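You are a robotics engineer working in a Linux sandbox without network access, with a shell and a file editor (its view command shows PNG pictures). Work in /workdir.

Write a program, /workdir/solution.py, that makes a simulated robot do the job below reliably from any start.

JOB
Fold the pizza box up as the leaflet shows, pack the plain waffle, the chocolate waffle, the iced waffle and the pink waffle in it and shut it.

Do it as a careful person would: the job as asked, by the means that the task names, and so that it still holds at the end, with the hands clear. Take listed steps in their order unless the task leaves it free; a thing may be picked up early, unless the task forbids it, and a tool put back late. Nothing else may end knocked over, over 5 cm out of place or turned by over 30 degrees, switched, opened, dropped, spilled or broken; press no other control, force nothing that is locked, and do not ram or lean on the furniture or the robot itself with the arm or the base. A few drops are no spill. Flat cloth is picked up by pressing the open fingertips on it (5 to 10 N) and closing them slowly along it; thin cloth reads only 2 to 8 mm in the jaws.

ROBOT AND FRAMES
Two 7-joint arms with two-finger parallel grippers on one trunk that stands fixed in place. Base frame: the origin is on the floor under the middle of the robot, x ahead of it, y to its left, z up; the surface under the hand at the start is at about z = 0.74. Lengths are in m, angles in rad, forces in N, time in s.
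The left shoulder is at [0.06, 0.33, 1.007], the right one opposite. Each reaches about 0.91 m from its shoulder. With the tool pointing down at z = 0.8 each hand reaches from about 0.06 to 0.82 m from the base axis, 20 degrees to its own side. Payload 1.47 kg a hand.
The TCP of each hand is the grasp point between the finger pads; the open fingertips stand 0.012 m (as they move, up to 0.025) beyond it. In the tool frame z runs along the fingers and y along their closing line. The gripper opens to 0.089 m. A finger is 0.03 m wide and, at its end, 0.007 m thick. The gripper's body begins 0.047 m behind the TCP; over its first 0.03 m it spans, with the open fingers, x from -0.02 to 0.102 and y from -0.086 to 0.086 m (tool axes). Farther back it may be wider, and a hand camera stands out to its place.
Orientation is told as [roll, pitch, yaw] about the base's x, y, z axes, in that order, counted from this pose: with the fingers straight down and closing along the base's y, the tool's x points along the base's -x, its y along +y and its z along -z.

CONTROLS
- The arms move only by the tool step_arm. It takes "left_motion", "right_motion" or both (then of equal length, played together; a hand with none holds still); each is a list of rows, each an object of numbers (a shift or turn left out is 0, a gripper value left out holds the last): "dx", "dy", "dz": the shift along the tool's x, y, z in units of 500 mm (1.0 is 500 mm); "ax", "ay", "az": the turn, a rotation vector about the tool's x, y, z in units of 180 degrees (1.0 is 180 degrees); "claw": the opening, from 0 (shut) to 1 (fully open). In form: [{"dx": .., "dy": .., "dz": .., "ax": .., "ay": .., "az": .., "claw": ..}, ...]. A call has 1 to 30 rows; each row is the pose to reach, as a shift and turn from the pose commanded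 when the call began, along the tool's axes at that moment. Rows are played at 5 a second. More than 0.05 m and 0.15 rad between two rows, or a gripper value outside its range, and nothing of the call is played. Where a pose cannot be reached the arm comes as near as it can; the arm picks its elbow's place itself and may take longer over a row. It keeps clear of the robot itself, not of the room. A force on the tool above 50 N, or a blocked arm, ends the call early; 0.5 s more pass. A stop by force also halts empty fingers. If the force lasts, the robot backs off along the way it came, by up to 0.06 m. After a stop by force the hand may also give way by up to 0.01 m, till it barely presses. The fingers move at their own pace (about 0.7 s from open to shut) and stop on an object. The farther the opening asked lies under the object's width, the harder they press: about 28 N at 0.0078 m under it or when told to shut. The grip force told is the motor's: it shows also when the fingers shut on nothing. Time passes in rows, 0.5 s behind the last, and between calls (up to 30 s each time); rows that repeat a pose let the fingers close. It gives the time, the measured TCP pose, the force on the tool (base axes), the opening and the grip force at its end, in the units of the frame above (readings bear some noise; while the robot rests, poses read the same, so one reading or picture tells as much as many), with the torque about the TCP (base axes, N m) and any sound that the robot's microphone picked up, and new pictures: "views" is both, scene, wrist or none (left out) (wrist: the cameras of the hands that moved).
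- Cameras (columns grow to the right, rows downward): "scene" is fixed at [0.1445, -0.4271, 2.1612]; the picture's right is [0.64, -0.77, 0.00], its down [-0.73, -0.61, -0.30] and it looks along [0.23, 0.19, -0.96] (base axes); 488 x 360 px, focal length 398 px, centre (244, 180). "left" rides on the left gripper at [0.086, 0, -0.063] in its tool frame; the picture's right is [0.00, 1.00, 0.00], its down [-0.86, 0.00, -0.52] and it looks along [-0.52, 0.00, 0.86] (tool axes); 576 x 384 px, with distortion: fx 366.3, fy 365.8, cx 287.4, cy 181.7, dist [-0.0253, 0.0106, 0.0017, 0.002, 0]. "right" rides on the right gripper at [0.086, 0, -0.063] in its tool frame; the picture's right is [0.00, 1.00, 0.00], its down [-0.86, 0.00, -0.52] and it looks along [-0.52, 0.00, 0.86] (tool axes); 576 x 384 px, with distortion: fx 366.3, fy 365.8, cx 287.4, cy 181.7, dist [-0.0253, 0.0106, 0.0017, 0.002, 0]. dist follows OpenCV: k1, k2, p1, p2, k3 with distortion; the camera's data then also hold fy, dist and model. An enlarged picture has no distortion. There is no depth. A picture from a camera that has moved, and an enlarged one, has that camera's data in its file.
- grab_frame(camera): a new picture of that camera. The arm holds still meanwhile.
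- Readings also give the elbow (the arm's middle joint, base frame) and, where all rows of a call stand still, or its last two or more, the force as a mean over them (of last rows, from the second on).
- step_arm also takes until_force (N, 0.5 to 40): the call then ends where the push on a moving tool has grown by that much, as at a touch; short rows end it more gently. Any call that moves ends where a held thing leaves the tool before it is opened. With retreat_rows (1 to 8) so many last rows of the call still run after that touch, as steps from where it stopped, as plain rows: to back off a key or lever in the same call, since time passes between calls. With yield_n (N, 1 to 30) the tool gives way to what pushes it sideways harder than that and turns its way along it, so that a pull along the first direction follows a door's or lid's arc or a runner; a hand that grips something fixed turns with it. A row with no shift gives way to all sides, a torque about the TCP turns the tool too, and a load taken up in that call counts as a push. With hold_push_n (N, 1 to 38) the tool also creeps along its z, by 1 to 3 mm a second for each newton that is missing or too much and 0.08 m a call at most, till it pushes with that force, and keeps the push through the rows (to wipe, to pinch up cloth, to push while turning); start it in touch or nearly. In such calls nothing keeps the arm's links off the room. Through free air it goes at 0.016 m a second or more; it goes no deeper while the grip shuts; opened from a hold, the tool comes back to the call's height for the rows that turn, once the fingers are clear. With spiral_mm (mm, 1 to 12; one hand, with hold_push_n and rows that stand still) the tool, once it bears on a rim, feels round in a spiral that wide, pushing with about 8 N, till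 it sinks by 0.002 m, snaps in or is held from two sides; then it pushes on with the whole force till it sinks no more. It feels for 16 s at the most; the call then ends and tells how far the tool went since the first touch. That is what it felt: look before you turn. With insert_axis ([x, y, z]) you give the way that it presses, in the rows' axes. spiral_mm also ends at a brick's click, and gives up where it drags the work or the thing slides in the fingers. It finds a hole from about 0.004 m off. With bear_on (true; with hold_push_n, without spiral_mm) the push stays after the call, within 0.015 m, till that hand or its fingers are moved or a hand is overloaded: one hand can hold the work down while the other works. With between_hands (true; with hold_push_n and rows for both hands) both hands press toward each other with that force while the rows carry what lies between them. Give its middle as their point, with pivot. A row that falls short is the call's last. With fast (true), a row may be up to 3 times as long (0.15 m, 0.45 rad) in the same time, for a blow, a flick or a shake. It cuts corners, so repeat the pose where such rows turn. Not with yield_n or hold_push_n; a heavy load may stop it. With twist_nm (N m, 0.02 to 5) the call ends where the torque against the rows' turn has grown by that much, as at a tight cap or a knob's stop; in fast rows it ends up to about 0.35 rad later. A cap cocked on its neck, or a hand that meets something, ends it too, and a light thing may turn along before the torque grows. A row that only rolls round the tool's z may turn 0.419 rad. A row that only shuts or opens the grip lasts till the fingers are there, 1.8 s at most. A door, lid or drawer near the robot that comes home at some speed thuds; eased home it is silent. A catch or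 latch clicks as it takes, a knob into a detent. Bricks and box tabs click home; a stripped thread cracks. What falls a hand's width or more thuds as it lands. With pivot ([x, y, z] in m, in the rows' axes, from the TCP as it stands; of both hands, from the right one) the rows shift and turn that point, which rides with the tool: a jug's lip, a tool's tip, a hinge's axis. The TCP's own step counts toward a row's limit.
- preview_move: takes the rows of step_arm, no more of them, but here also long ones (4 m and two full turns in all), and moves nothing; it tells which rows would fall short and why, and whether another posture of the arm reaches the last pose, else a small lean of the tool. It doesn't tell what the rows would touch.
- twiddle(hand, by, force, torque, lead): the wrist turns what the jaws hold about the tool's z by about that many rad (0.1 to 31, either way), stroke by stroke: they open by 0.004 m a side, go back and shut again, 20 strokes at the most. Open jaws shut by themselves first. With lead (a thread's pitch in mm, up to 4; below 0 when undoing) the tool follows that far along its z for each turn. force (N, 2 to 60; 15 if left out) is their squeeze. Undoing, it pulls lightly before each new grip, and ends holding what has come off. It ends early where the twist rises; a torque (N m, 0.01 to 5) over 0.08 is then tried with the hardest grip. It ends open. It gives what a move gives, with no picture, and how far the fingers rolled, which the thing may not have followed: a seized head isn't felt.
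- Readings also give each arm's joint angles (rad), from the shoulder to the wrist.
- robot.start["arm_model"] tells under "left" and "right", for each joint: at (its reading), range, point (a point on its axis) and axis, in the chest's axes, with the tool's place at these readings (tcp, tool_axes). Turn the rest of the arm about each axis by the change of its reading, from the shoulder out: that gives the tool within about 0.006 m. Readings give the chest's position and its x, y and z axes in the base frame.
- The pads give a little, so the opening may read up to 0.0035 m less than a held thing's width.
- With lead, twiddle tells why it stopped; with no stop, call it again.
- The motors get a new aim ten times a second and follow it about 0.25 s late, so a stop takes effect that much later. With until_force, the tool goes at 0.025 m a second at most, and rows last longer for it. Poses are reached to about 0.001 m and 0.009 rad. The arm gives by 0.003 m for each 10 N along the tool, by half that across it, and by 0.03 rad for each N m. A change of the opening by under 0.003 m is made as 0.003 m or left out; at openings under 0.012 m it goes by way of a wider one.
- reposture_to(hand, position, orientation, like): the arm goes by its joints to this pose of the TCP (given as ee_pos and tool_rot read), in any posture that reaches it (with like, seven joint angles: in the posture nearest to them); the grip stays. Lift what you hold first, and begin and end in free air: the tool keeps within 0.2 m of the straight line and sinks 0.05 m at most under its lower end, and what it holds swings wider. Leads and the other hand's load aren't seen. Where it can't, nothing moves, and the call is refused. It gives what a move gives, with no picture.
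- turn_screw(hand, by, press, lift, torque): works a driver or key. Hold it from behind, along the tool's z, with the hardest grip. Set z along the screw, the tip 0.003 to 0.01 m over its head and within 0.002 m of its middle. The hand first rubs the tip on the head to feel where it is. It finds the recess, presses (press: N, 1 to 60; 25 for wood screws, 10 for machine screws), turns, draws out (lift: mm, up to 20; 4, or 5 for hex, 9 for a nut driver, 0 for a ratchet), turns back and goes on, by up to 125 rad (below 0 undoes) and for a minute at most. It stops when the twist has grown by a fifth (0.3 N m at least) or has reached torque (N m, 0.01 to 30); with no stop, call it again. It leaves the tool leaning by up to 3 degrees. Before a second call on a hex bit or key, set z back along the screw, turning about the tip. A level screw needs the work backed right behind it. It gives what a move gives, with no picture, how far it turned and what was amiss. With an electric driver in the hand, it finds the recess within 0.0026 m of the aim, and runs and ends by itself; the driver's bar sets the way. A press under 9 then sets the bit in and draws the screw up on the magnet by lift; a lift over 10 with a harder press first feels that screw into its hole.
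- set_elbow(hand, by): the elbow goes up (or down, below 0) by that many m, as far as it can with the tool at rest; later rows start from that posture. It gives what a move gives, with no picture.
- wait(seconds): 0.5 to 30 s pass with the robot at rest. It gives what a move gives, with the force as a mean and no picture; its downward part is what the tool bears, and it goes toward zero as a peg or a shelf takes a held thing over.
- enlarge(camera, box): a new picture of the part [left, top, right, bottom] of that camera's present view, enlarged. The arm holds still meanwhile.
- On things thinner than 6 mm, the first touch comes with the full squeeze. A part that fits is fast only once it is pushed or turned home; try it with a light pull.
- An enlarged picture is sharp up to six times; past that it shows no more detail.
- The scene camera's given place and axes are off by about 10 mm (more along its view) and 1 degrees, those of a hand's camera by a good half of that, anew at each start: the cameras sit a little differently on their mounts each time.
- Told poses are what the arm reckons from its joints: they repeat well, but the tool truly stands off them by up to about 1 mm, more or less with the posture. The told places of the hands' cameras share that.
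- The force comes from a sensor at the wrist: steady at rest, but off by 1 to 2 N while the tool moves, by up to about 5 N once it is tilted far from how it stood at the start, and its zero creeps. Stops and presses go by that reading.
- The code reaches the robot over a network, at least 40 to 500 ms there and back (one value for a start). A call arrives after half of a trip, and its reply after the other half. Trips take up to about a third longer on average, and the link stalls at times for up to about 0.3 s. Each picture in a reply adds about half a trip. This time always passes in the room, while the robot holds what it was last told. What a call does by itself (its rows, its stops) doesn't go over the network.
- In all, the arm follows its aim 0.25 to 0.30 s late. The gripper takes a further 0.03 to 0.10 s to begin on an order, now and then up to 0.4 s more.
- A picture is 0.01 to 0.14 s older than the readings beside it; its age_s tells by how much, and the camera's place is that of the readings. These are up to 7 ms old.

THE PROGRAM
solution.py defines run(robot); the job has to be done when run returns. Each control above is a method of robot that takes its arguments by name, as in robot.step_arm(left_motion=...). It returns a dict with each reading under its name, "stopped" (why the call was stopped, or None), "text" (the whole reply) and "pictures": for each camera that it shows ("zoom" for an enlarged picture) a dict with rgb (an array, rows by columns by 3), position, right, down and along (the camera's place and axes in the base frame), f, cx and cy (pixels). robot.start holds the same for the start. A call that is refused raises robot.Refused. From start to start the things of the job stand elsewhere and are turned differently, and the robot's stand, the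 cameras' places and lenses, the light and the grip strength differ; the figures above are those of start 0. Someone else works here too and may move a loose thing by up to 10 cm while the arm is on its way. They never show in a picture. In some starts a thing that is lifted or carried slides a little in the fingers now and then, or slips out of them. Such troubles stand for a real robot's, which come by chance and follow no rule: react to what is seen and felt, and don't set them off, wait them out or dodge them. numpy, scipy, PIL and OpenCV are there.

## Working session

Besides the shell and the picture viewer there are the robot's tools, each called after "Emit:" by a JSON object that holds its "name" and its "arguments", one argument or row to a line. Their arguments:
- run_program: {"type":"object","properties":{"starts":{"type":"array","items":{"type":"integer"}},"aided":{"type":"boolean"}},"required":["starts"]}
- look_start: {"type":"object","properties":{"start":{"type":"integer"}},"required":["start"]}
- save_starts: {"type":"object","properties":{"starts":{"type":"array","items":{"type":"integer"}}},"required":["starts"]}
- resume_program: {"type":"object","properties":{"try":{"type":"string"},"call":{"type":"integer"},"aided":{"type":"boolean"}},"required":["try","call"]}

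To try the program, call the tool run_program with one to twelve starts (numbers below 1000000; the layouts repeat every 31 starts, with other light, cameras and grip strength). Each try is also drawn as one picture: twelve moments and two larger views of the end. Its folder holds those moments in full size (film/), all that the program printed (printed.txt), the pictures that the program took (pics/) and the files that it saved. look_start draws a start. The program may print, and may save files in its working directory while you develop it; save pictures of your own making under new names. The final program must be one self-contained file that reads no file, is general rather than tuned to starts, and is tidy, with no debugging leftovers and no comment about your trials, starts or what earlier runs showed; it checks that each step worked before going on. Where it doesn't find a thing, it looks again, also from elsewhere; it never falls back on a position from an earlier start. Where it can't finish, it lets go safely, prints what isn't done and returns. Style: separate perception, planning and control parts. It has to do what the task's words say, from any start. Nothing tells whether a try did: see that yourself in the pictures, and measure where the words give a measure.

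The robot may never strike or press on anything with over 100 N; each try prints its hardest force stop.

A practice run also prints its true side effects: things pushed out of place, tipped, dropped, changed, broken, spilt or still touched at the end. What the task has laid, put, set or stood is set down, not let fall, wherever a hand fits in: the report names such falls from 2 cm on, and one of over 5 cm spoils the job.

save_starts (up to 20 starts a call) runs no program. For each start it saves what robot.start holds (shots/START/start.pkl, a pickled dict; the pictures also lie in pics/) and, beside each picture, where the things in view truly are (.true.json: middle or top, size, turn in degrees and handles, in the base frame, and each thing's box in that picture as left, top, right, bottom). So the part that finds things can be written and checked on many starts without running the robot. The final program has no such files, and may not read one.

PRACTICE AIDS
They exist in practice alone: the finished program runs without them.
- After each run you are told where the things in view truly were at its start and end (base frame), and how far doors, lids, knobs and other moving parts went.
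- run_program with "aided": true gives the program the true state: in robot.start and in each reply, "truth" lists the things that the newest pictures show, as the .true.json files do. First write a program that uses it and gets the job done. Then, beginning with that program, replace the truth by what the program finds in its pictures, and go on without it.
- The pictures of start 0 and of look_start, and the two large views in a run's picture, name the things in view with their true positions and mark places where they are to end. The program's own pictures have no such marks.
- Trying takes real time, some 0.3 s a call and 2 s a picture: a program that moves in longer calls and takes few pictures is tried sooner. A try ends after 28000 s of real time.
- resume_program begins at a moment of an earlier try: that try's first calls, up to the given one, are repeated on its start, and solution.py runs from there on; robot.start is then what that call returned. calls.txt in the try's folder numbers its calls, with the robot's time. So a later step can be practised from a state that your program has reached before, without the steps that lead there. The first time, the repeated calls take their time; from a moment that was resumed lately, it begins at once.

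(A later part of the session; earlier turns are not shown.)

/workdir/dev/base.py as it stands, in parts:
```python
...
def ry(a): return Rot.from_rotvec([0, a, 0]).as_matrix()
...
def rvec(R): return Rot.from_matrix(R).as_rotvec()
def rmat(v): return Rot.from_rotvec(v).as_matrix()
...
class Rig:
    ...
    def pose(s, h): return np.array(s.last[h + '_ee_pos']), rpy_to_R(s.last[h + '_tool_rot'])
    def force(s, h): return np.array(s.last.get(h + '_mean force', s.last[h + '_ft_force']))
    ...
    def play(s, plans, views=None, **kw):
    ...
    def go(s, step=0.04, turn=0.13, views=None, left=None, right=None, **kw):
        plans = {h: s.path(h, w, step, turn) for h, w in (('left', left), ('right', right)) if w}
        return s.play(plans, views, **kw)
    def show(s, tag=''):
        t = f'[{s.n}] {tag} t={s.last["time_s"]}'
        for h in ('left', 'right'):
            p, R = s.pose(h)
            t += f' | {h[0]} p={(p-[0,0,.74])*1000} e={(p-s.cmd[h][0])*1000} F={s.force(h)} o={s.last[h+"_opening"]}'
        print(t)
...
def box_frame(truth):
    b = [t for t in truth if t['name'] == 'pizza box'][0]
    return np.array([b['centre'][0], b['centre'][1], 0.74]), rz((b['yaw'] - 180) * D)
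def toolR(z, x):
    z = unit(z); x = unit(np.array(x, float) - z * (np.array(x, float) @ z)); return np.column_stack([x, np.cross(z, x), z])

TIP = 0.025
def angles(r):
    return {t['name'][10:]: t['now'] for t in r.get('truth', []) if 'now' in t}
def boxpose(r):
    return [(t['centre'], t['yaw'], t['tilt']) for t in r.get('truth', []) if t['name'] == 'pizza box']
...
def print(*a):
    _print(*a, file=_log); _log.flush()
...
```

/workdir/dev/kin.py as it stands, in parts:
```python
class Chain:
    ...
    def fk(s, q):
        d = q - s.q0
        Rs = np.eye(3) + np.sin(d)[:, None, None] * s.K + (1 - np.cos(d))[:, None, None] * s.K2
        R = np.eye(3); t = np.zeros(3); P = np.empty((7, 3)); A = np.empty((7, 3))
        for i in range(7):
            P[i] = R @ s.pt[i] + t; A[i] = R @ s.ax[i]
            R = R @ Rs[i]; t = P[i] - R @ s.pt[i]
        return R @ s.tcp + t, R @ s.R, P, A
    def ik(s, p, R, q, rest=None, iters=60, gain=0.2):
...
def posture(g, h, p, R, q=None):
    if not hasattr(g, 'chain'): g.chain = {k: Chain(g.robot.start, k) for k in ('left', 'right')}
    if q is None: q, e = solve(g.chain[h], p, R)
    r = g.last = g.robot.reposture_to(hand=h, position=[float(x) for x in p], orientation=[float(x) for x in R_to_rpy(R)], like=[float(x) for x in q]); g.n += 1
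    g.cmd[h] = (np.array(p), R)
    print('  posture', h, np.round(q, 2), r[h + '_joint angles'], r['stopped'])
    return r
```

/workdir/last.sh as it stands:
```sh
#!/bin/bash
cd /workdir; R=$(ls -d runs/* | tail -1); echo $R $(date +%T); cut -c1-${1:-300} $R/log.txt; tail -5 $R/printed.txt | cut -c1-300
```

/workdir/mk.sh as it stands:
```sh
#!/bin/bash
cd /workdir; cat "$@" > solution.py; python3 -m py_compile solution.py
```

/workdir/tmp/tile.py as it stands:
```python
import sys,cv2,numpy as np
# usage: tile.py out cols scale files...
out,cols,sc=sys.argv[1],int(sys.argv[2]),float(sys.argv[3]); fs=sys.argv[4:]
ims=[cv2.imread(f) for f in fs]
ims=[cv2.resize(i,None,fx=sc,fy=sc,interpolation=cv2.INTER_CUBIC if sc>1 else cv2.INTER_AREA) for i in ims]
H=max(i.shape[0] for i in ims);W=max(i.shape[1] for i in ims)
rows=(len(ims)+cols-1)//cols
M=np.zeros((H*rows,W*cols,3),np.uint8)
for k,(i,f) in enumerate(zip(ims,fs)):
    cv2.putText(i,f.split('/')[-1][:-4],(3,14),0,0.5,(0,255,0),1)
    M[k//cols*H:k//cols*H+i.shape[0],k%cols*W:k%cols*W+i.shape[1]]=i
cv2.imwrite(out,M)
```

```bash
cd /workdir; ls -R pics | head -30; ls runs/004*/pics runs/005*/pics runs/016*/pics runs/016*/film; ls shots/21/pics
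```

```text
pics:
runs/004_start9/pics:
000_left.json
000_left.png
000_right.json
000_right.png
000_scene.json
000_scene.png
001_zoom.json
001_zoom.png
002_zoom.json
002_zoom.png
003_zoom.json
003_zoom.png
004_zoom.json
004_zoom.png
005_zoom.json
005_zoom.png
006_zoom.json
006_zoom.png
007_zoom.json
007_zoom.png
008_zoom.json
008_zoom.png

runs/005_start21/pics:
000_left.json
000_left.png
000_right.json
000_right.png
000_scene.json
000_scene.png
001_left.json
001_left.png
001_right.json
001_right.png
002_left.json
002_left.png
002_right.json
002_right.png
003_left.json
003_left.png
003_right.json
003_right.png
006_left.json
006_left.png
006_scene.json
006_scene.png
008_left.json
008_left.png
009_zoom.json
009_zoom.png
010_right.json
010_right.png
013_left.json
013_left.png
014_zoom.json
014_zoom.png
015_right.json
015_right.png
017_left.json
017_left.png
018_zoom.json
018_zoom.png
019_right.json
019_right.png
022_left.json
022_left.png
023_zoom.json
023_zoom.png
025_left.json
025_left.png
026_zoom.json
026_zoom.png
029_left.json
029_left.png
030_zoom.json
030_zoom.png
032_left.json
032_left.png
033_zoom.json
033_zoom.png
036_left.json
036_left.png
037_zoom.json
037_zoom.png

runs/016_start21/film:
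00_0s.png
01_12s.png
02_22s.png
03_26s.png
04_31s.png
05_38s.png
06_43s.png
07_51s.png
08_56s.png
09_63s.png
10_84s.png
11_84s.png

runs/016_start21/pics:
000_left.json
000_left.png
000_right.json
000_right.png
000_scene.json
000_scene.png
009_scene.json
009_scene.png
010_scene.json
010_scene.png
011_scene.json
011_scene.png
012_scene.json
012_scene.png
013_scene.json
013_scene.png
014_scene.json
014_scene.png
015_scene.json
015_scene.png
016_scene.json
016_scene.png
017_scene.json
017_scene.png
018_scene.json
018_scene.png
019_scene.json
019_scene.png
020_scene.json
020_scene.png
021_scene.json
021_scene.png
022_scene.json
022_scene.png
023_scene.json
023_scene.png
024_scene.json
024_scene.png
025_scene.json
025_scene.png
026_scene.json
026_scene.png
027_scene.json
027_scene.png
028_scene.json
028_scene.png
031_scene.json
031_scene.png
000_left.json
000_left.png
000_left.true.json
000_right.json
000_right.png
000_right.true.json
000_scene.json
000_scene.png
000_scene.true.json
```

```bash
cd /workdir; python3 tmp/tile.py tmp/a.png 3 1 runs/004_start9/pics/00[1-8]_zoom.png
```

```text
(no output)
```

View /workdir/tmp/a.png

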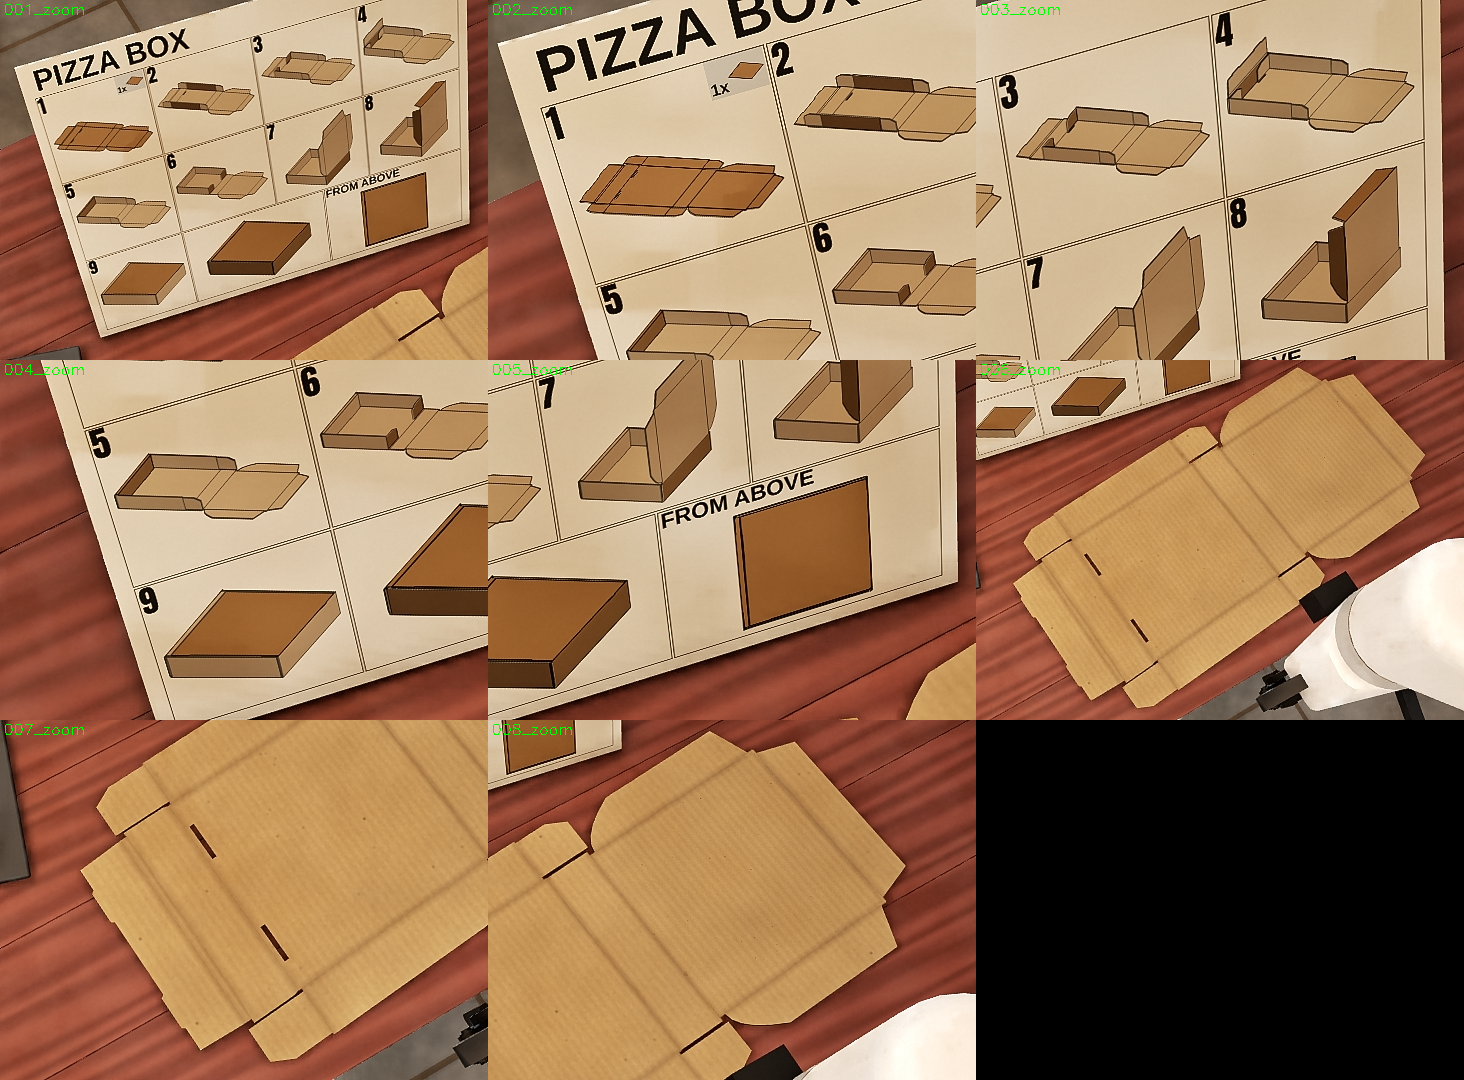

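```bash
cd /workdir; cat >> dev/base.py <<'EOF'
import pickle
_rec = []
_play = Rig.play
def _play2(s, plans, views=None, **kw):
    r = _play(s, plans, views, **kw)
    _rec.append({h: dict(q=r[h + '_joint angles'], cmd=s.cmd[h], pose=s.pose(h), F=s.force(h), T=r[h + '_ft_torque']) for h in ('left', 'right')})
    pickle.dump(_rec, open('rec.pkl', 'wb'))
    return r
Rig.play = _play2
EOF
cat > dev/e7.py <<'EOF'

def run(robot):
    g = Rig(robot); o, B = box_frame(robot.start['truth'])
    W = lambda u, v, z: o + B @ np.array([u, v, z]) / 1000
    tcp = lambda tip, R: tip - R[:, 2] * TIP
    Rr = B @ ry(1.5 * D) @ toolR([0, 0, -1], [1, 0, 0]); C = np.array([-0.0155, 0, 0.0253])
    F = lambda u, v, z: W(u, v, z) - Rr @ C
    at = lambda: B.T @ (g.pose('right')[0] + g.pose('right')[1] @ C - o) * 1000
    posture(g, 'right', F(160, 0, 150), Rr)
    Rl = toolR(B @ [0.2, -0.45, -1], B @ [0, 1, 0])
    posture(g, 'left', tcp(W(10, 80, 150), Rl), Rl)
    v = 0
    r = g.go(left=[(tcp(W(20, 0, 40), Rl), Rl, 0), (tcp(W(20, 0, 14), Rl), Rl, 0)], right=[(F(156, v, 20), Rr, 0), (F(156, v, 4), Rr, 0)], views='both'); g.show()
    r = g.go(left=[(tcp(W(20, 0, -5), Rl), Rl, 0)], until_force=3, step=0.002); g.show('touch')
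    g.go(right=[(F(156, v, -4), Rr)], until_force=1.5, step=0.001); print(at(), g.force('right'))
    z0 = at()[2]
    hl = g.cmd['left'][0] - [0, 0, 0.022]
    r = g.go(left=[(hl, None)] * 3, step=0.004); g.show('hold')
    pre = 16
    g.go(right=[(F(151, v, z0 - 2), Rr), (F(149.8 - pre, v, z0 - 5), Rr)] + [(None, None)] * 2, step=0.003); print(at(), g.force('right'), g.force('left'))
    for a in (5, 12, 20, 30, 45):
        L = 48.3 - pre; t = a * D
        r = g.go(right=[(F(101.5 + L * np.cos(t) + 1.5 * np.sin(t), v, z0 + 1.5 + L * np.sin(t) - 1.5 * np.cos(t)), Rr)] * 3, step=0.003, views='scene'); print(a, at(), g.force('right'), g.force('left'), angles(r).get('left side'), boxpose(r))
        if np.linalg.norm(g.force('right')) < 0.7: break
    r = g.go(right=[(F(160, v, 45), Rr)], views='both'); g.show('off'); print(angles(r), boxpose(r))
    if angles(r).get('left side', 0) < 15: return
    g.go(right=[(F(160, v, 3), Rr), (F(150, v, 3), Rr)], step=0.02)
    for u, z in ((135, 15), (120, 28), (105, 35), (98, 35), (115, 35), (88, 33), (115, 33), (80, 30), (115, 30)):
        r = g.go(right=[(F(u, v, z), Rr)] * 3, step=0.006, views='scene'); print((u, z), at(), g.force('right'), g.force('left'), angles(r).get('left side'), boxpose(r))
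EOF
./mk.sh dev/base.py dev/kin.py dev/e7.py
```

```text
(no output)
```

Emit:
{"name": "run_program", "arguments": {
  "starts": [21],
  "aided": true
}}

```text
start 21: the program ran to its end; ended at 25 s after 9 calls; force stops 0; side effects: picnic is still touched; picture: runs/017_start21/film.png
truly, at the start (base frame, m): pizza box middle [0.503, -0.113, 0.741], turned 180.0 degrees; plain waffle middle [0.554, 0.261, 0.757], turned 6.0 degrees; pizza box inside top [0.503, -0.115, 0.743], turned 180.0 degrees; chocolate waffle middle [0.466, 0.256, 0.757], turned 1.0 degrees; iced waffle middle [0.547, 0.386, 0.757], turned -1.0 degrees; pink waffle middle [0.459, 0.381, 0.757], turned 5.0 degrees; pizza box right front ear middle [0.378, 0.02, 0.741], turned to -0.0 degrees (shut 90.0, open 0.0); waffle board middle [0.506, 0.321, 0.744], turned 3.0 degrees; pizza box right side middle [0.378, -0.113, 0.741], turned to 0.0 degrees (shut 90.0, open 0.0); pizza box front wall middle [0.503, 0.018, 0.741], turned to -0.0 degrees (shut 90.0, open 0.0); pizza box wall top middle [0.503, 0.045, 0.741], turned to 0.0 degrees (shut 90.0, open 0.0); pizza box inner wall middle [0.503, 0.072, 0.741], turned to 0.0 degrees (shut 90.0, open 0.0); pizza box right back ear middle [0.378, -0.243, 0.741], turned to 0.0 degrees (shut 90.0, open 0.0); pizza box back wall middle [0.503, -0.244, 0.741], turned to -0.0 degrees (shut 90.0, open 0.0); pizza box left front ear middle [0.629, 0.02, 0.741], turned to -0.0 degrees (shut 90.0, open 0.0); pizza box left side middle [0.629, -0.113, 0.741], turned to 0.0 degrees (shut 90.0, open 0.0)
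truly, at the end (base frame, m): pizza box middle [0.5, -0.118, 0.741], turned 179.0 degrees; plain waffle middle [0.554, 0.261, 0.757], turned 6.0 degrees; pizza box inside top [0.5, -0.12, 0.743], turned 179.0 degrees; chocolate waffle middle [0.466, 0.256, 0.757], turned 1.0 degrees; iced waffle middle [0.547, 0.386, 0.757], turned -1.0 degrees; pink waffle middle [0.459, 0.381, 0.757], turned 5.0 degrees; pizza box left side middle [0.626, -0.12, 0.741], turned to -0.0 degrees (shut 90.0, open 0.0); pizza box front wall middle [0.503, 0.013, 0.742], turned to 0.1 degrees (shut 90.0, open 0.0); pizza box back wall middle [0.498, -0.249, 0.741], turned to 0.0 degrees (shut 90.0, open 0.0); pizza box right side middle [0.375, -0.116, 0.742], turned to 0.1 degrees (shut 90.0, open 0.0); pizza box left front ear middle [0.628, 0.012, 0.742], turned to 0.1 degrees (shut 90.0, open 0.0); pizza box wall top middle [0.503, 0.04, 0.742], turned to -0.0 degrees (shut 90.0, open 0.0); pizza box left back ear middle [0.623, -0.25, 0.742], turned to 0.2 degrees (shut 90.0, open 0.0); pizza box inner wall middle [0.504, 0.067, 0.742], turned to -0.0 degrees (shut 90.0, open 0.0); pizza box right back ear middle [0.373, -0.246, 0.742], turned to 0.1 degrees (shut 90.0, open 0.0); pizza box leaflet middle [0.93, -0.082, 0.873], turned -81.0 degrees
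truly, parts that move: pizza box right front ear turns from 90 (shut) to 0 (open) degrees: -0 at the start, -0 to -0 on the way, -0 at the end; pizza box right side turns from 90 (shut) to 0 (open) degrees: 0 at the start, 0 to 0.1 on the way, 0.1 at the end; pizza box front wall turns from 90 (shut) to 0 (open) degrees: -0 at the start, -0 to 0.1 on the way, 0.1 at the end; pizza box wall top turns from 90 (shut) to 0 (open) degrees: 0 at the start, 0 to 0 on the way, -0 at the end; pizza box inner wall turns from 90 (shut) to 0 (open) degrees: 0 at the start, 0 to 0 on the way, -0 at the end; pizza box right back ear turns from 90 (shut) to 0 (open) degrees: 0 at the start, 0 to 0.1 on the way, 0.1 at the end; pizza box back wall turns from 90 (shut) to 0 (open) degrees: -0 at the start, -0 to -0 on the way, 0 at the end; pizza box left front ear turns from 90 (shut) to 0 (open) degrees: -0 at the start, -0 to 0.1 on the way, 0.1 at the end
```

```bash
cd /workdir; ./last.sh
```

```text
runs/017_start21 20:09:17
  posture right [ 0.3  0.7  0.1  1.1 -0.1  1.3  0.4] [0.295, 0.744, 0.065, 1.121, -0.037, 1.306, 0.353] None
  posture left [ 0.7  0.2 -0.   2.1  0.5  0.5  1.8] [0.698, 0.182, -0.073, 2.122, 0.515, 0.494, 1.74] None
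[3]  t=11.9 | l p=[ 518.1 -103.    36.1] e=[-0.4 -0.1 -0.3] F=[-0.3  0.1  0.2] o=0.0 | r p=[ 675.4 -112.8   28.6] e=[ 0.2  0.2 -0.3] F=[-0.2  0.   0. ] o=0.0
[4] touch t=14.2 | l p=[ 518.2 -102.9   31.5] e=[0. 0. 0.] F=[-0.3  0.   0.7] o=0.0 | r p=[ 675.4 -112.5   28.7] e=[ 0.2  0.5 -0.2] F=[-0.3  0.   0. ] o=0.0
[156.5   0.3   0.4] [-0.3  0.   0.4]
[6] hold t=18.6 | l p=[ 521.2 -105.5   30.6] e=[ 3.  -2.6 21.1] F=[-7.5  6.3 28.6] o=0.0 | r p=[ 675.5 -112.4   25.6] e=[-0.3  0.2  0.4] F=[-0.1  0.1  0.1] o=0.0
[146.   -3.6   2.4] [20.1 -0.4  0.4] [-11.7   5.2  30.6]
5 [133.1  -0.    3.1] [ 0.3 -0.2  0. ] [-11.2   4.8  29.8] -0.0 [([0.5, -0.118, 0.741], 179.0, 0)]
[9] off t=24.5 | l p=[ 518.  -108.2   30.5] e=[-0.2 -5.3 21. ] F=[-11.2   4.6  29.9] o=0.0 | r p=[ 677.1 -112.8   70.1] e=[-2.1  0.2  0.2] F=[ 0.   0.2 -0.1] o=0.0
{'left side': -0.0, 'front wall': 0.1, 'back wall': 0.0, 'right side': 0.1, 'left front ear': 0.1, 'wall top': -0.0, 'left back ear': 0.2, 'inner wall': -0.0, 'right back ear': 0.1} [([0.5, -0.118, 0.741], 179.0, 0)]
```

```bash
cd /workdir; cat > tmp/fitc.py <<'EOF'
import sys,pickle,numpy as np,glob
exec(open('dev/base.py').read().split("_log = open")[0]); exec(open('dev/kin.py').read())
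from scipy.optimize import nnls
np.set_printoptions(precision=2,suppress=True,linewidth=200)
A=[];b=[];info=[]
for d in sys.argv[1:]:
    st=pickle.load(open('shots/%s/start.pkl'%d.split('start')[1].strip('/'),'rb')); ch={h:Chain(st,h) for h in('left','right')}
    for i,r in enumerate(pickle.load(open(d+'/rec.pkl','rb'))):
        for h in r:
            x=r[h]; F=np.array(x['F']); T=np.array(x['T'])
            if np.linalg.norm(F)<4: continue
            p,R,P,Ax=ch[h].fk(np.array(x['q']))
            J=np.vstack([np.cross(Ax,p-P).T,Ax.T]); tau=J.T@np.r_[F,T]
            e=np.r_[x['pose'][0]-x['cmd'][0], rvec(x['pose'][1]@x['cmd'][1].T)]
            w=np.array([1,1,1,.2,.2,.2])*1000
            A.append(J*tau*w[:,None]); b.append(e*w); info.append((i,h,F,T,tau))
c,_=nnls(np.vstack(A),np.concatenate(b)); print('compliance mrad/Nm',c*1000)
for a,y,i in zip(A,b,info): print(i[0],i[1][0],'F',i[2],'e',y,'res',y-a@c)
EOF
python3 tmp/fitc.py runs/017_start21
```

```text
compliance mrad/Nm [ 0.71  1.78  1.74  0.    5.9   3.7  82.27]
3 l F [-7.45  6.3  28.57] e [ 3.   -2.6  21.1  -2.12 -3.49  0.19] res [-2.88  2.53  2.51  1.77  2.06 -0.12]
4 l F [-11.68   5.23  30.59] e [-0.3  -5.2  21.   -2.19 -2.01 -0.84] res [-3.06  2.91  2.05  2.27  2.48 -0.71]
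4 r F [20.12 -0.37  0.42] e [11.24 -3.7   7.64 -0.02 -7.64 -1.12] res [ 2.32  1.21  0.31  0.14 -1.67 -0.35]
5 l F [-11.23   4.79  29.83] e [-0.3  -5.2  21.   -2.23 -2.37 -0.68] res [-2.95  2.85  2.39  2.15  2.06 -0.47]
6 l F [-11.2   4.6  29.9] e [-0.2  -5.3  21.   -2.23 -2.37 -0.68] res [-2.82  2.85  2.29  2.22  2.03 -0.58]
```

```bash
cd /workdir; cat > dev/e8.py <<'EOF'

def run(robot):
    g = Rig(robot)
    tcp = lambda tip, R: np.array(tip) - R[:, 2] * TIP
    sets = [('right', (0.68, -0.3), toolR([0, 0, -1], [1, 0, 0])), ('right', (0.42, -0.58), toolR([0, -0.4, -1], [0, -1, 0])), ('left', (0.69, 0.06), toolR([0.2, -0.45, -1], [0, 1, 0])), ('left', (0.42, 0.13), toolR([0, 0, -1], [0, 1, 0]))]
    sets[0] = ('right', (0.70, -0.3), sets[0][2])
    for h, xy, R in sets:
        p = tcp([*xy, 0.74], R)
        posture(g, h, p + [0, 0, 0.12], R)
        g.go(**{h: [(p + [0, 0, 0.012], R, 0)]}); g.go(**{h: [(None, None)] * 2})
        for d in ((0, 0, 4), (0, 0, 0), (0, 0, -4), (0, 0, -10), (0, 0, -16), (4, 0, -16), (8, 0, -16), (0, 0, -16), (-6, 0, -16), (0, 0, -16), (0, 6, -16), (0, -6, -16), (0, 0, -16), (0, 0, -8), (0, 0, 10)):
            g.go(**{h: [(p + np.array(d) / 1000, R, 0)] * 3}, step=0.004)
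            print(h, d, (g.pose(h)[0] - p) * 1000, g.force(h), np.array(g.last[h + '_ft_torque']) * 100)
        g.go(**{h: [(p + [0, 0, 0.2], R, 0)]})
EOF
./mk.sh dev/base.py dev/kin.py dev/e8.py
```

```text
(no output)
```

Emit:
{"name": "run_program", "arguments": {
  "starts": [21]
}}

```text
start 21: the program ran to its end; ended at 133 s after 76 calls; force stops 9, the hardest at 59 N; side effects: none; picture: runs/018_start21/film.png
truly, at the start (base frame, m): pizza box middle [0.503, -0.113, 0.741], turned 180.0 degrees; plain waffle middle [0.554, 0.261, 0.757], turned 6.0 degrees; pizza box inside top [0.503, -0.115, 0.743], turned 180.0 degrees; chocolate waffle middle [0.466, 0.256, 0.757], turned 1.0 degrees; iced waffle middle [0.547, 0.386, 0.757], turned -1.0 degrees; pink waffle middle [0.459, 0.381, 0.757], turned 5.0 degrees; pizza box right front ear middle [0.378, 0.02, 0.741], turned to -0.0 degrees (shut 90.0, open 0.0); waffle board middle [0.506, 0.321, 0.744], turned 3.0 degrees; pizza box right side middle [0.378, -0.113, 0.741], turned to 0.0 degrees (shut 90.0, open 0.0); pizza box front wall middle [0.503, 0.018, 0.741], turned to -0.0 degrees (shut 90.0, open 0.0); pizza box wall top middle [0.503, 0.045, 0.741], turned to 0.0 degrees (shut 90.0, open 0.0); pizza box inner wall middle [0.503, 0.072, 0.741], turned to 0.0 degrees (shut 90.0, open 0.0); pizza box right back ear middle [0.378, -0.243, 0.741], turned to 0.0 degrees (shut 90.0, open 0.0); pizza box back wall middle [0.503, -0.244, 0.741], turned to -0.0 degrees (shut 90.0, open 0.0); pizza box left front ear middle [0.629, 0.02, 0.741], turned to -0.0 degrees (shut 90.0, open 0.0); pizza box left side middle [0.629, -0.113, 0.741], turned to 0.0 degrees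 (shut 90.0, open 0.0)
truly, at the end (base frame, m): pizza box middle [0.503, -0.113, 0.741], turned 180.0 degrees; plain waffle middle [0.554, 0.261, 0.757], turned 6.0 degrees; pizza box inside top [0.503, -0.115, 0.743], turned 180.0 degrees; chocolate waffle middle [0.466, 0.256, 0.757], turned 1.0 degrees; iced waffle middle [0.547, 0.386, 0.757], turned -1.0 degrees; pink waffle middle [0.459, 0.381, 0.757], turned 5.0 degrees; pizza box inner wall middle [0.503, 0.072, 0.741], turned to 0.0 degrees (shut 90.0, open 0.0); pizza box lid flap middle [0.503, -0.49, 0.741], turned to 0.0 degrees (shut 90.0, open 0.0); pizza box right front ear middle [0.378, 0.02, 0.741], turned to -0.0 degrees (shut 90.0, open 0.0); pizza box wall top middle [0.503, 0.045, 0.741], turned to 0.0 degrees (shut 90.0, open 0.0); pizza box front wall middle [0.503, 0.018, 0.741], turned to -0.0 degrees (shut 90.0, open 0.0); pizza box right lid wing middle [0.387, -0.372, 0.741], turned to 0.0 degrees (shut 90.0, open 0.0); waffle board middle [0.506, 0.321, 0.744], turned 3.0 degrees; pizza box lid middle [0.503, -0.369, 0.741], turned to 0.0 degrees (shut 90.0, open 0.0); pizza box left front ear middle [0.629, 0.02, 0.741], turned to -0.0 degrees (shut 90.0, open 0.0); pizza box right side middle [0.378, -0.113, 0.741], turned to 0.0 degrees (shut 90.0, open 0.0)
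truly, parts that move: pizza box right front ear turns from 90 (shut) to 0 (open) degrees: -0 at the start, -0 to -0 on the way, -0 at the end; pizza box right side turns from 90 (shut) to 0 (open) degrees: 0 at the start, 0 to 0 on the way, 0 at the end; pizza box front wall turns from 90 (shut) to 0 (open) degrees: -0 at the start, -0 to -0 on the way, -0 at the end; pizza box wall top turns from 90 (shut) to 0 (open) degrees: 0 at the start, 0 to 0 on the way, 0 at the end; pizza box inner wall turns from 90 (shut) to 0 (open) degrees: 0 at the start, 0 to 0 on the way, 0 at the end; pizza box right back ear turns from 90 (shut) to 0 (open) degrees: 0 at the start, 0 to 0 on the way, 0 at the end; pizza box back wall turns from 90 (shut) to 0 (open) degrees: -0 at the start, -0 to -0 on the way, -0 at the end; pizza box left front ear turns from 90 (shut) to 0 (open) degrees: -0 at the start, -0 to -0 on the way, -0 at the end
```

```bash
cd /workdir; ./last.sh; python3 tmp/fitc.py runs/018_start21 | head -1
```

```text
runs/018_start21 20:13:17
  posture right [ 0.1  0.7 -0.   1.3  0.   1.1  0. ] [0.068, 0.665, -0.028, 1.34, 0.014, 1.14, 0.038] None
right (0, 0, 4) [-0.1  0.   3.4] [-0.1 -0.2 -0.1] [ 1. -3.  0.]
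right (0, 0, 0) [0.2 0.  0.1] [-0.1  0.1  0.1] [-3.  0.  0.]
right (0, 0, -4) [ 0.5  0.  -0.3] [-3.3 -0.2  5.9] [-1.  7.  0.]
right (0, 0, -10) [ 1.2  0.  -0.2] [-7.7 -0.  14.9] [ 2. 24. -1.]
right (0, 0, -16) [ 1.2  0.  -0.2] [-14.3  -0.3  24.3] [ 1. 38. -1.]
right (4, 0, -16) [ 4.8  0.2 -0.1] [-14.8  -0.7  24.8] [ 1. 37. -1.]
right (8, 0, -16) [ 8.5  0.2 -0.1] [-14.1  -0.3  24.3] [-1. 41. -2.]
right (0, 0, -16) [8.  0.2 0.1] [ 3.9 -0.6 16.9] [ 1. 15.  2.]
right (-6, 0, -16) [4.3 0.1 0.3] [ 8.7 -0.3 14.8] [ 3. -1.  1.]
right (0, 0, -16) [4.7 0.1 0. ] [-2.9 -0.7 19.2] [-1. 36.  1.]
right (0, 6, -16) [ 4.8  0.2 -0.1] [-3.8 -5.4 20.3] [-10.  40.  11.]
right (0, -6, -16) [ 4.8  0.  -0.1] [-3.5  4.8 19.9] [ 11.  39. -10.]
right (0, 0, -16) [ 4.8  0.1 -0.1] [-3.9 -0.2 20.3] [ 0. 39.  3.]
right (0, 0, -8) [4.7 0.1 0.1] [ 3.5 -0.4  7.7] [1. 4. 2.]
right (0, 0, 10) [ 0.   0.3 10.1] [0.1 0.1 0.2] [-1.  1.  0.]
  posture right [-0.7 -0.1  0.2  2.5 -0.5  0.7  1.5] [-0.562, -0.093, 0.084, 2.468, -0.546, 0.661, 1.511] None
right (0, 0, 4) [ 0.6 -0.2  5.1] [-0.7  0.6  3.4] [3. 5. 1.]
right (0, 0, 0) [ 0.5 -0.2  5.1] [-2.2  1.3 10.8] [10. 10.  1.]
right (0, 0, -4) [ 0.6 -0.2  5.1] [-7.1  2.1 20.8] [18. 23.  5.]
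right (0, 0, -10) [ 0.6 -0.3  5. ] [-12.1   6.5  35.6] [35. 38.  3.]
  note: ['stopped in row 3 (right hand): the force on the tool passed its limit at 54 N (the readings are from after the stop); the commanded pose is now the measured one']
right (0, 0, -16) [ 1.4 -0.3  5.2] [-1.6  1.9  5. ] [6. 7. 0.]
  note: ['stopped in row 6 (right hand): the force on the tool passed its limit at 58 N (the readings are from after the stop); the commanded pose is now the measured one']
right (4, 0, -16) [2.2 0.1 5.3] [-1.2  0.9  2.8] [5. 1. 1.]
  note: ['stopped in row 6 (right hand): the force on the tool passed its limit at 59 N (the readings are from after the stop); the commanded pose is now the measured one']
right (8, 0, -16) [ 3.4 -0.4  5.2] [-2.8  2.9  6.9] [9. 6. 3.]
  note: ['stopped in row 7 (right hand): the force on the tool passed its limit at 59 N (the readings are from after the stop); the commanded pose is now the measured one']
right (0, 0, -16) [ 3.3 -0.4  5.2] [-3.9  3.   8.8] [14. 15.  1.]
  note: ['stopped in row 8 (right hand): the force on the tool passed its limit at 52 N (the readings are from after the stop); the commanded pose is now the measured one']
right (-6, 0, -16) [ 2.9 -0.2  5.2] [-8.   8.8 49.1] [13. 19. -1.]
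  note: ['stopped in row 7 (right hand): the force on the tool passed its limit at 58 N (the readings are from after the stop); the commanded pose is now the measured one']
right (0, 0, -16) [ 3.3 -0.2  5.2] [-2.8  2.2  6.6] [10. 15. -1.]
  note: ['stopped in row 8 (right hand): the force on the tool passed its limit at 53 N (the readings are from after the stop); the commanded pose is now the measured one']
right (0, 6, -16) [3.4 0.  5.2] [-13.7   1.   49.4] [ 8. 15.  0.]
  note: ['stopped in row 6 (right hand): the force on the tool passed its limit at 53 N (the readings are from after the stop); the commanded pose is now the measured one']
right (0, -6, -16) [ 3.8 -0.7  5.1] [-2.8  2.3  7.1] [13. 17. -1.]
  note: ['stopped in row 7 (right hand): the force on the tool passed its limit at 56 N (the readings are from after the stop); the commanded pose is now the measured one']
right (0, 0, -16) [ 3.9 -0.8  5.2] [-4.3  2.5  8.4] [12. 10.  2.]
right (0, 0, -8) [ 4.1 -0.9  5.4] [-8.2  5.4 33.8] [31. 21.  1.]
right (0, 0, 10) [ 0.4 -0.4  8.5] [ 0.2 -0.1  0.1] [0. 1. 0.]
  posture left [0.3 0.6 0.1 1.6 0.5 0.7 1.5] [0.284, 0.59, 0.04, 1.583, 0.49, 0.716, 1.511] None
left (0, 0, 4) [ 0.4 -0.2  6.6] [-1.   0.8  2.9] [-3. -4.  1.]
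left (0, 0, 0) [ 0.7 -0.3  6.5] [-4.8  2.1  8.8] [4. 8. 3.]
left (0, 0, -4) [ 0.6 -0.3  6.4] [-7.7  2.6 14.3] [ 7. 15.  4.]
left (0, 0, -10) [ 0.7 -0.4  6.4] [-12.9   4.4  23.1] [16. 32.  5.]
left (0, 0, -16) [ 0.8 -0.5  6.3] [-17.2   6.7  31.5] [24. 39.  6.]
left (4, 0, -16) [ 5.  -1.4  6.1] [-17.7   5.8  31. ] [18. 44.  7.]
left (8, 0, -16) [ 7.5 -2.3  6.3] [-18.4   4.6  31.4] [28. 41. 10.]
left (0, 0, -16) [ 7.1 -2.1  6. ] [-3.8  0.5 24.8] [16. -1. -1.]
left (-6, 0, -16) [ 6.6 -2.   6. ] [ 8.7 -2.3 19.6] [ -4. -35.  -7.]
left (0, 0, -16) [ 7.  -2.1  6. ] [-2.8  0.5 24. ] [ 9. -7.  5.]
left (0, 6, -16) [ 6.9 -1.8  6.1] [ 0.5 -5.7 22.1] [-15. -18.   8.]
left (0, -6, -16) [ 7.2 -2.4  6. ] [-7.1  7.2 26.3] [27. 10. -1.]
left (0, 0, -16) [ 7.1 -2.1  6. ] [-3.4  1.  24.2] [ 6. -2.  6.]
left (0, 0, -8) [ 7.1 -2.1  6.1] [ 3.4 -1.7 13.9] [ -3. -18.   1.]
left (0, 0, 10) [ 0.1  0.  10.3] [-0.1  0.3  0.1] [-4. -1. -1.]
  posture left [ 0.5 -0.1 -0.   2.4 -0.   0.8  2.1] [0.476, -0.082, 0.03, 2.388, 0.005, 0.833, 2.075] None
left (0, 0, 4) [-0.6  0.4  3.9] [0.3 0.1 0.1] [-3.  5.  1.]
left (0, 0, 0) [0.  0.3 0.4] [ 0.1 -0.1 -0.2] [1. 0. 1.]
left (0, 0, -4) [-0.1  0.2 -0.7] [-2.6  1.7  8.1] [12. 14.  2.]
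left (0, 0, -10) [-0.1  0.2 -0.7] [-7.8  4.8 21.8] [16. 28.  3.]
left (0, 0, -16) [-0.1  0.2 -0.8] [-13.3   8.1  36.1] [25. 41.  2.]
left (4, 0, -16) [ 0.2  0.1 -0.8] [-19.5   8.3  39.5] [20. 55.  4.]
left (8, 0, -16) [ 3.3 -0.8 -0.5] [-21.5   6.7  39.9] [18. 48.  3.]
left (0, 0, -16) [ 3.  -0.8 -0.6] [-8.8  7.2 33.5] [26. 29. -4.]
left (-6, 0, -16) [ 2.6 -0.6 -0.5] [ 2.4  5.6 27. ] [ 22.   3. -11.]
left (0, 0, -16) [ 2.9 -0.6 -0.6] [-7.3  5.6 32.3] [16. 24.  1.]
left (0, 6, -16) [ 2.9 -0.6 -0.5] [-7.5 -3.3 29.8] [20. 24. 21.]
left (0, -6, -16) [ 3.1 -0.7 -0.6] [-9.  16.2 36.1] [ 15.  25. -17.]
left (0, 0, -16) [ 3.  -0.7 -0.6] [-8.9  7.3 33.5] [15. 28.  3.]
left (0, 0, -8) [ 3.  -0.7 -0.5] [-2.4  3.4 16.6] [10. 11.  4.]
left (0, 0, 10) [0.1 0.5 9.9] [ 0.2  0.2 -0.2] [0. 5. 0.]
compliance mrad/Nm [ 1.13  1.81  1.16  0.    1.89  5.77 38.62]
```

```bash
cd /workdir; cat > tmp/fitc.py <<'EOF'
import sys,pickle,numpy as np,glob
exec(open('dev/base.py').read().split("_log = open")[0]); exec(open('dev/kin.py').read())
from scipy.optimize import nnls
np.set_printoptions(precision=1,suppress=True,linewidth=200)
A=[];b=[];info=[]
for d in sys.argv[1:]:
    st=pickle.load(open('shots/%s/start.pkl'%d.split('start')[1].strip('/'),'rb')); ch={h:Chain(st,h) for h in('left','right')}
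    for i,r in enumerate(pickle.load(open(d+'/rec.pkl','rb'))):
        for h in r:
            x=r[h]; F=np.array(x['F']); T=np.array(x['T'])
            if np.linalg.norm(F)<4: continue
            if '018' in d and 24<=i<=35: continue
            p,R,P,Ax=ch[h].fk(np.array(x['q']))
            J=np.vstack([np.cross(Ax,p-P).T,Ax.T]); tau=J.T@np.r_[F,T]
            e=np.r_[x['pose'][0]-x['cmd'][0], rvec(x['pose'][1]@x['cmd'][1].T)]
            w=np.array([1,1,1,.2,.2,.2])*1000
            Z=np.zeros(3); z=R[:,2]; Fz=z*(F@z)
            ex=np.column_stack([np.r_[Fz,Z],np.r_[F-Fz,Z],np.r_[Z,T]])
            A.append(np.hstack([J*tau,ex])*w[:,None]); b.append(e*w); info.append((i,h,F,T,tau))
c,_=nnls(np.vstack(A),np.concatenate(b)); print('compliance mrad/Nm',np.round(c*1000,3).tolist())
res=np.array([y-a@c for a,y in zip(A,b)]); print(res.std(0))
for a,y,i in list(zip(A,b,info))[::2]: print(i[0],i[1][0],'F',i[2],'e',y,'res',y-a@c)
EOF
python3 tmp/fitc.py runs/018_start21 runs/017_start21
```

```text
compliance mrad/Nm [1.011, 0.859, 1.093, 1.285, 1.71, 1.194, 0.0, 0.303, 0.204, 28.617]
[0.4 0.4 0.4 0.3 0.4 0.3]
4 r F [-3.3 -0.2  5.9] e [0.5 0.  3.7 0.  0.  0.3] res [ 0.2  0.1 -0.1  0.   0.2  0.3]
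6 r F [-14.3  -0.3  24.3] e [ 1.2  0.  15.8  0.4  0.   0.3] res [ 0.5 -0.4  0.4  0.2  0.2  0.3]
8 r F [-14.1  -0.3  24.3] e [ 0.5  0.2 15.9  0.4 -0.4  0.3] res [-0.3 -0.2  0.2  0.3 -0.3  0.4]
10 r F [ 8.7 -0.3 14.8] e [10.3  0.1 16.3  0.4 -5.6  0.3] res [ 0.3  0.4  0.3  0.1 -0.3  0.4]
12 r F [-3.8 -5.4 20.3] e [ 4.8 -5.8 15.9 -1.  -1.4  0.1] res [-0.2 -0.5  0.1  0.1 -0.1  0.4]
14 r F [-3.9 -0.2 20.3] e [ 4.8  0.1 15.9  0.  -1.4  0.7] res [-0.  -0.2  0.1 -0.2  0.   0.5]
21 r F [-2.2  1.3 10.8] e [ 0.5 -0.2  5.1  0.3 -0.7  0.3] res [-0.8  0.4 -0.4  0.4 -0.4  0.3]
23 r F [-12.1   6.5  35.6] e [ 0.6 -0.3 15.   1.1 -0.4  0.2] res [-0.4  0.4 -1.4  0.9 -0.3  0.3]
40 l F [-7.7  2.6 14.3] e [ 0.6 -0.3 10.4  0.2 -0.5 -0.4] res [-0.   0.3  0.2  0.5  0.4 -0.4]
42 l F [-17.2   6.7  31.5] e [ 0.8 -0.5 22.3  0.3 -1.1 -0.5] res [-0.5 -0.2  0.2  0.5  0.5 -0.7]
44 l F [-18.4   4.6  31.4] e [-0.5 -2.3 22.3 -0.5 -0.8 -0.6] res [-0.7  0.4  0.2 -0.3  0.5 -0.4]
46 l F [ 8.7 -2.3 19.6] e [12.6 -2.  22.  -1.8 -8.4  0.1] res [ 0.4 -0.  -0.1  0.2  0.  -0.3]
48 l F [ 0.5 -5.7 22.1] e [ 6.9 -7.8 22.1 -3.  -6.1 -0.6] res [ 0.2  0.   0.4  0.2  0.2 -0.2]
50 l F [-3.4  1.  24.2] e [ 7.1 -2.1 22.  -1.1 -5.   0.2] res [ 0.5 -0.1  0.4  0.3  0.2 -0.3]
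58 l F [-2.6  1.7  8.1] e [-0.1  0.2  3.3  0.  -0.4  0.4] res [-0.3  0.1 -0.2 -0.5 -0.8  0.2]
60 l F [-13.3   8.1  36.1] e [-0.1  0.2 15.2  0.   0.   0.4] res [-0.4 -0.2 -0.2 -0.5 -0.5  0.1]
62 l F [-21.5   6.7  39.9] e [-4.7 -0.8 15.5  0.   1.8 -0.4] res [-0.7  0.1 -0.1 -0.4  0.   0.1]
64 l F [ 2.4  5.6 27. ] e [ 8.6 -0.6 15.5 -0.4 -3.8 -0. ] res [ 0.  -0.   0.3  0.2 -0.1 -0.3]
66 l F [-7.5 -3.3 29.8] e [ 2.9 -6.6 15.5 -0.4 -1.8 -0. ] res [-0.1 -0.6  0.2  0.3 -0.1 -0.3]
68 l F [-8.9  7.3 33.5] e [ 3.  -0.7 15.4  0.  -0.8  0.4] res [ 0.3 -0.8 -0.1  0.4  0.  -0.2]
3 l F [-7.5  6.3 28.6] e [ 3.  -2.6 21.1 -2.1 -3.5  0.2] res [-0.5  0.3 -0.1 -0.2 -0.1  0. ]
4 r F [20.1 -0.4  0.4] e [11.2 -3.7  7.6 -0.  -7.6 -1.1] res [-1.4  0.   0.1 -0.4 -0.8  0.3]
6 l F [-11.2   4.6  29.9] e [-0.2 -5.3 21.  -2.2 -2.4 -0.7] res [-0.3  0.3 -0.6 -0.1  0.1  0. ]
```

```bash
cd /workdir; cat > dev/ctl.py <<'EOF'

JOINT_GIVE = np.array([1.0, 0.86, 1.09, 1.29, 1.7, 1.2, 1.2]) * 1e-3
ZERO = np.zeros(3)
class Way:
    """tool point `off` (tool axes) at `p`, tool turned R, opening claw, force F on the tool at that point"""
    def __init__(s, p, R, off=ZERO, claw=0.0, F=ZERO):
        s.p, s.R, s.off, s.claw, s.F = np.array(p, float), R, np.array(off, float), claw, np.array(F, float)
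    def but(s, **kw):
        d = dict(p=s.p, R=s.R, off=s.off, claw=s.claw, F=s.F); d.update(kw); return Way(**d)
    def up(s, dz): return s.but(p=s.p + [0, 0, dz], F=ZERO)
    def about(s, off): return s.but(p=s.p + s.R @ (np.array(off) - s.off), off=off)
    @property
    def tcp(s): return s.p - s.R @ s.off
def blend(a, b, t):
    a = a.about(b.off)
    return Way(a.p + (b.p - a.p) * t, a.R @ rmat(rvec(a.R.T @ b.R) * t), b.off, a.claw + (b.claw - a.claw) * t, a.F + (b.F - a.F) * t)
class Ctl(Rig):
    def __init__(s, robot):
        super().__init__(robot)
        s.chain = {k: Chain(robot.start, k) for k in ('left', 'right')}
        s.way = {h: Way(*s.cmd[h], claw=s.claw[h]) for h in s.cmd}
    def joints(s, h): return np.array(s.last[h + '_joint angles'])
    def command(s, h, w):
        p = w.tcp
        if not w.F.any(): return p, w.R, w.claw
        q, _ = s.chain[h].ik(p, w.R, s.joints(h), iters=6)
        x, _, P, A = s.chain[h].fk(q)
        J = np.vstack([np.cross(A, x - P).T, A.T]); T = np.cross(w.R @ w.off, w.F)
        e = J @ (JOINT_GIVE * (J.T @ np.r_[w.F, T]))
        z = w.R[:, 2]
        e[:3] += 2e-4 * w.F + 1e-4 * z * (z @ w.F); e[3:] += 0.029 * T
        return p - e[:3], rmat(-e[3:]) @ w.R, w.claw
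    def move(s, step=0.04, turn=0.13, push=6.0, rest=0, views=None, left=None, right=None, **kw):
        ways = {h: (w if isinstance(w, list) else [w]) for h, w in (('left', left), ('right', right)) if w is not None}
        n = max(map(len, ways.values())); plans = {h: [] for h in ways}
        for i in range(n):
            legs = {h: (s.way[h], w[min(i, len(w) - 1)]) for h, w in ways.items()}
            m = max(max(np.linalg.norm(b.tcp - a.tcp) / step, np.linalg.norm(rvec(a.R.T @ b.R)) / turn, np.linalg.norm(b.F - a.F) / push) for a, b in legs.values())
            m = max(1, int(np.ceil(m - 1e-6)))
            for h, (a, b) in legs.items():
                plans[h] += [s.command(h, blend(a, b, (k + 1) / m)) for k in range(m)]; s.way[h] = b
        for h in plans: plans[h] += [plans[h][-1]] * rest
        r = s.play(plans, views, **kw)
        if r['stopped']:
            for h in s.way: s.cmd[h] = s.pose(h); s.way[h] = Way(*s.cmd[h], claw=s.claw[h])
        return r
    def point(s, h, off=None):
        p, R = s.pose(h); return p + R @ (s.way[h].off if off is None else off)
    def jump(s, h, w, q=None):
        posture(s, h, w.tcp, w.R, q); s.way[h] = w.but(claw=s.claw[h])
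def low(R, op=0.0):
    """lowest corner/edge of the closed fingertip in tool axes"""
    sx = -np.sign(R[2, 0]) * (abs(R[2, 0]) > 0.02); sy = -np.sign(R[2, 1]) * (abs(R[2, 1]) > 0.02)
    return np.array([0.0155 * sx, 0.007 * sy, 0.0253])
EOF
cat > dev/e9.py <<'EOF'

def run(robot):
    g = Ctl(robot); o, B = box_frame(robot.start['truth'])
    W = lambda u, v, z: o + B @ np.array([u, v, z]) / 1000
    Rr = B @ ry(1.0 * D) @ toolR([0, 0, -1], [1, 0, 0]); C = np.array([-0.0155, 0, 0.0253])
    P = lambda u, z, fu=0, fz=0: Way(W(u, 0, z), Rr, C, 0, B @ [fu, 0, fz])
    at = lambda: B.T @ (g.point('right') - o) * 1000
    Rl = toolR(B @ [0.2, -0.45, -1], B @ [0, 1, 0])
    H = lambda fu, fz: Way(W(20, 0, 3), Rl, low(Rl), 0, B @ [fu, 0, fz])
    g.jump('right', P(160, 150)); g.jump('left', H(0, 0).but(p=W(10, 80, 150)))
    g.move(left=[H(0, 0).up(0.03), H(0, 0).up(0.004)], right=[P(155, 30), P(155, 4)])
    g.move(left=[H(0, 0), H(0, 35)], right=[P(155, 0), P(155, 0, 0, 3)], step=0.004, rest=2); g.show('hold')
    r = g.move(left=[H(0, 35), H(-5, 35)], right=[P(149.8, 0, 2, 3), P(149.8, 0, 10, 3)], step=0.004, push=3, rest=2, views='scene'); print(at(), g.force('right'), g.force('left'), boxpose(r))
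    N = 20
    for a in (0, 4, 10, 18, 30, 45):
        t = a * D; T = 7 * min(a / 18, 1); L = 48.3
        fu, fz = N * np.cos(t) + T * np.sin(t), N * np.sin(t) - T * np.cos(t)
        r = g.move(left=H(-0.65 * fu, 35), right=P(101.5 + L * np.cos(t) + 1.2 * np.sin(t), 1.5 + L * np.sin(t) - 1.2 * np.cos(t), fu, fz + (2 if a == 0 else 0)), step=0.003, push=3, rest=2, views='scene')
        print(a, at(), g.force('right'), np.array([fu, fz]), g.force('left'), angles(r).get('left side'), boxpose(r))
        if np.linalg.norm(g.force('right')) < 0.7: break
    r = g.move(left=H(0, 25), right=P(155, 40), step=0.005, views='both'); g.show('off'); print(angles(r), boxpose(r))
    if angles(r).get('left side', 0) < 15: return
    g.move(right=[P(160, 3), P(150, 3)], step=0.02)
    for u, z, fu, fz in ((140, 12, 6, -5), (124, 26, 7, -3), (105, 33, 8, 0), (98, 33, 10, 0), (115, 33, 0, 0), (91, 33, 10, 3), (115, 33, 0, 0), (86, 32, 10, 4), (115, 30, 0, 0)):
        r = g.move(left=H(-0.6 * fu, 25), right=P(u, z, fu, fz), step=0.006, rest=2, views='scene'); print((u, z), at(), g.force('right'), g.force('left'), angles(r).get('left side'), boxpose(r))
EOF
./mk.sh dev/base.py dev/kin.py dev/ctl.py dev/e9.py
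```

```text
(no output)
```

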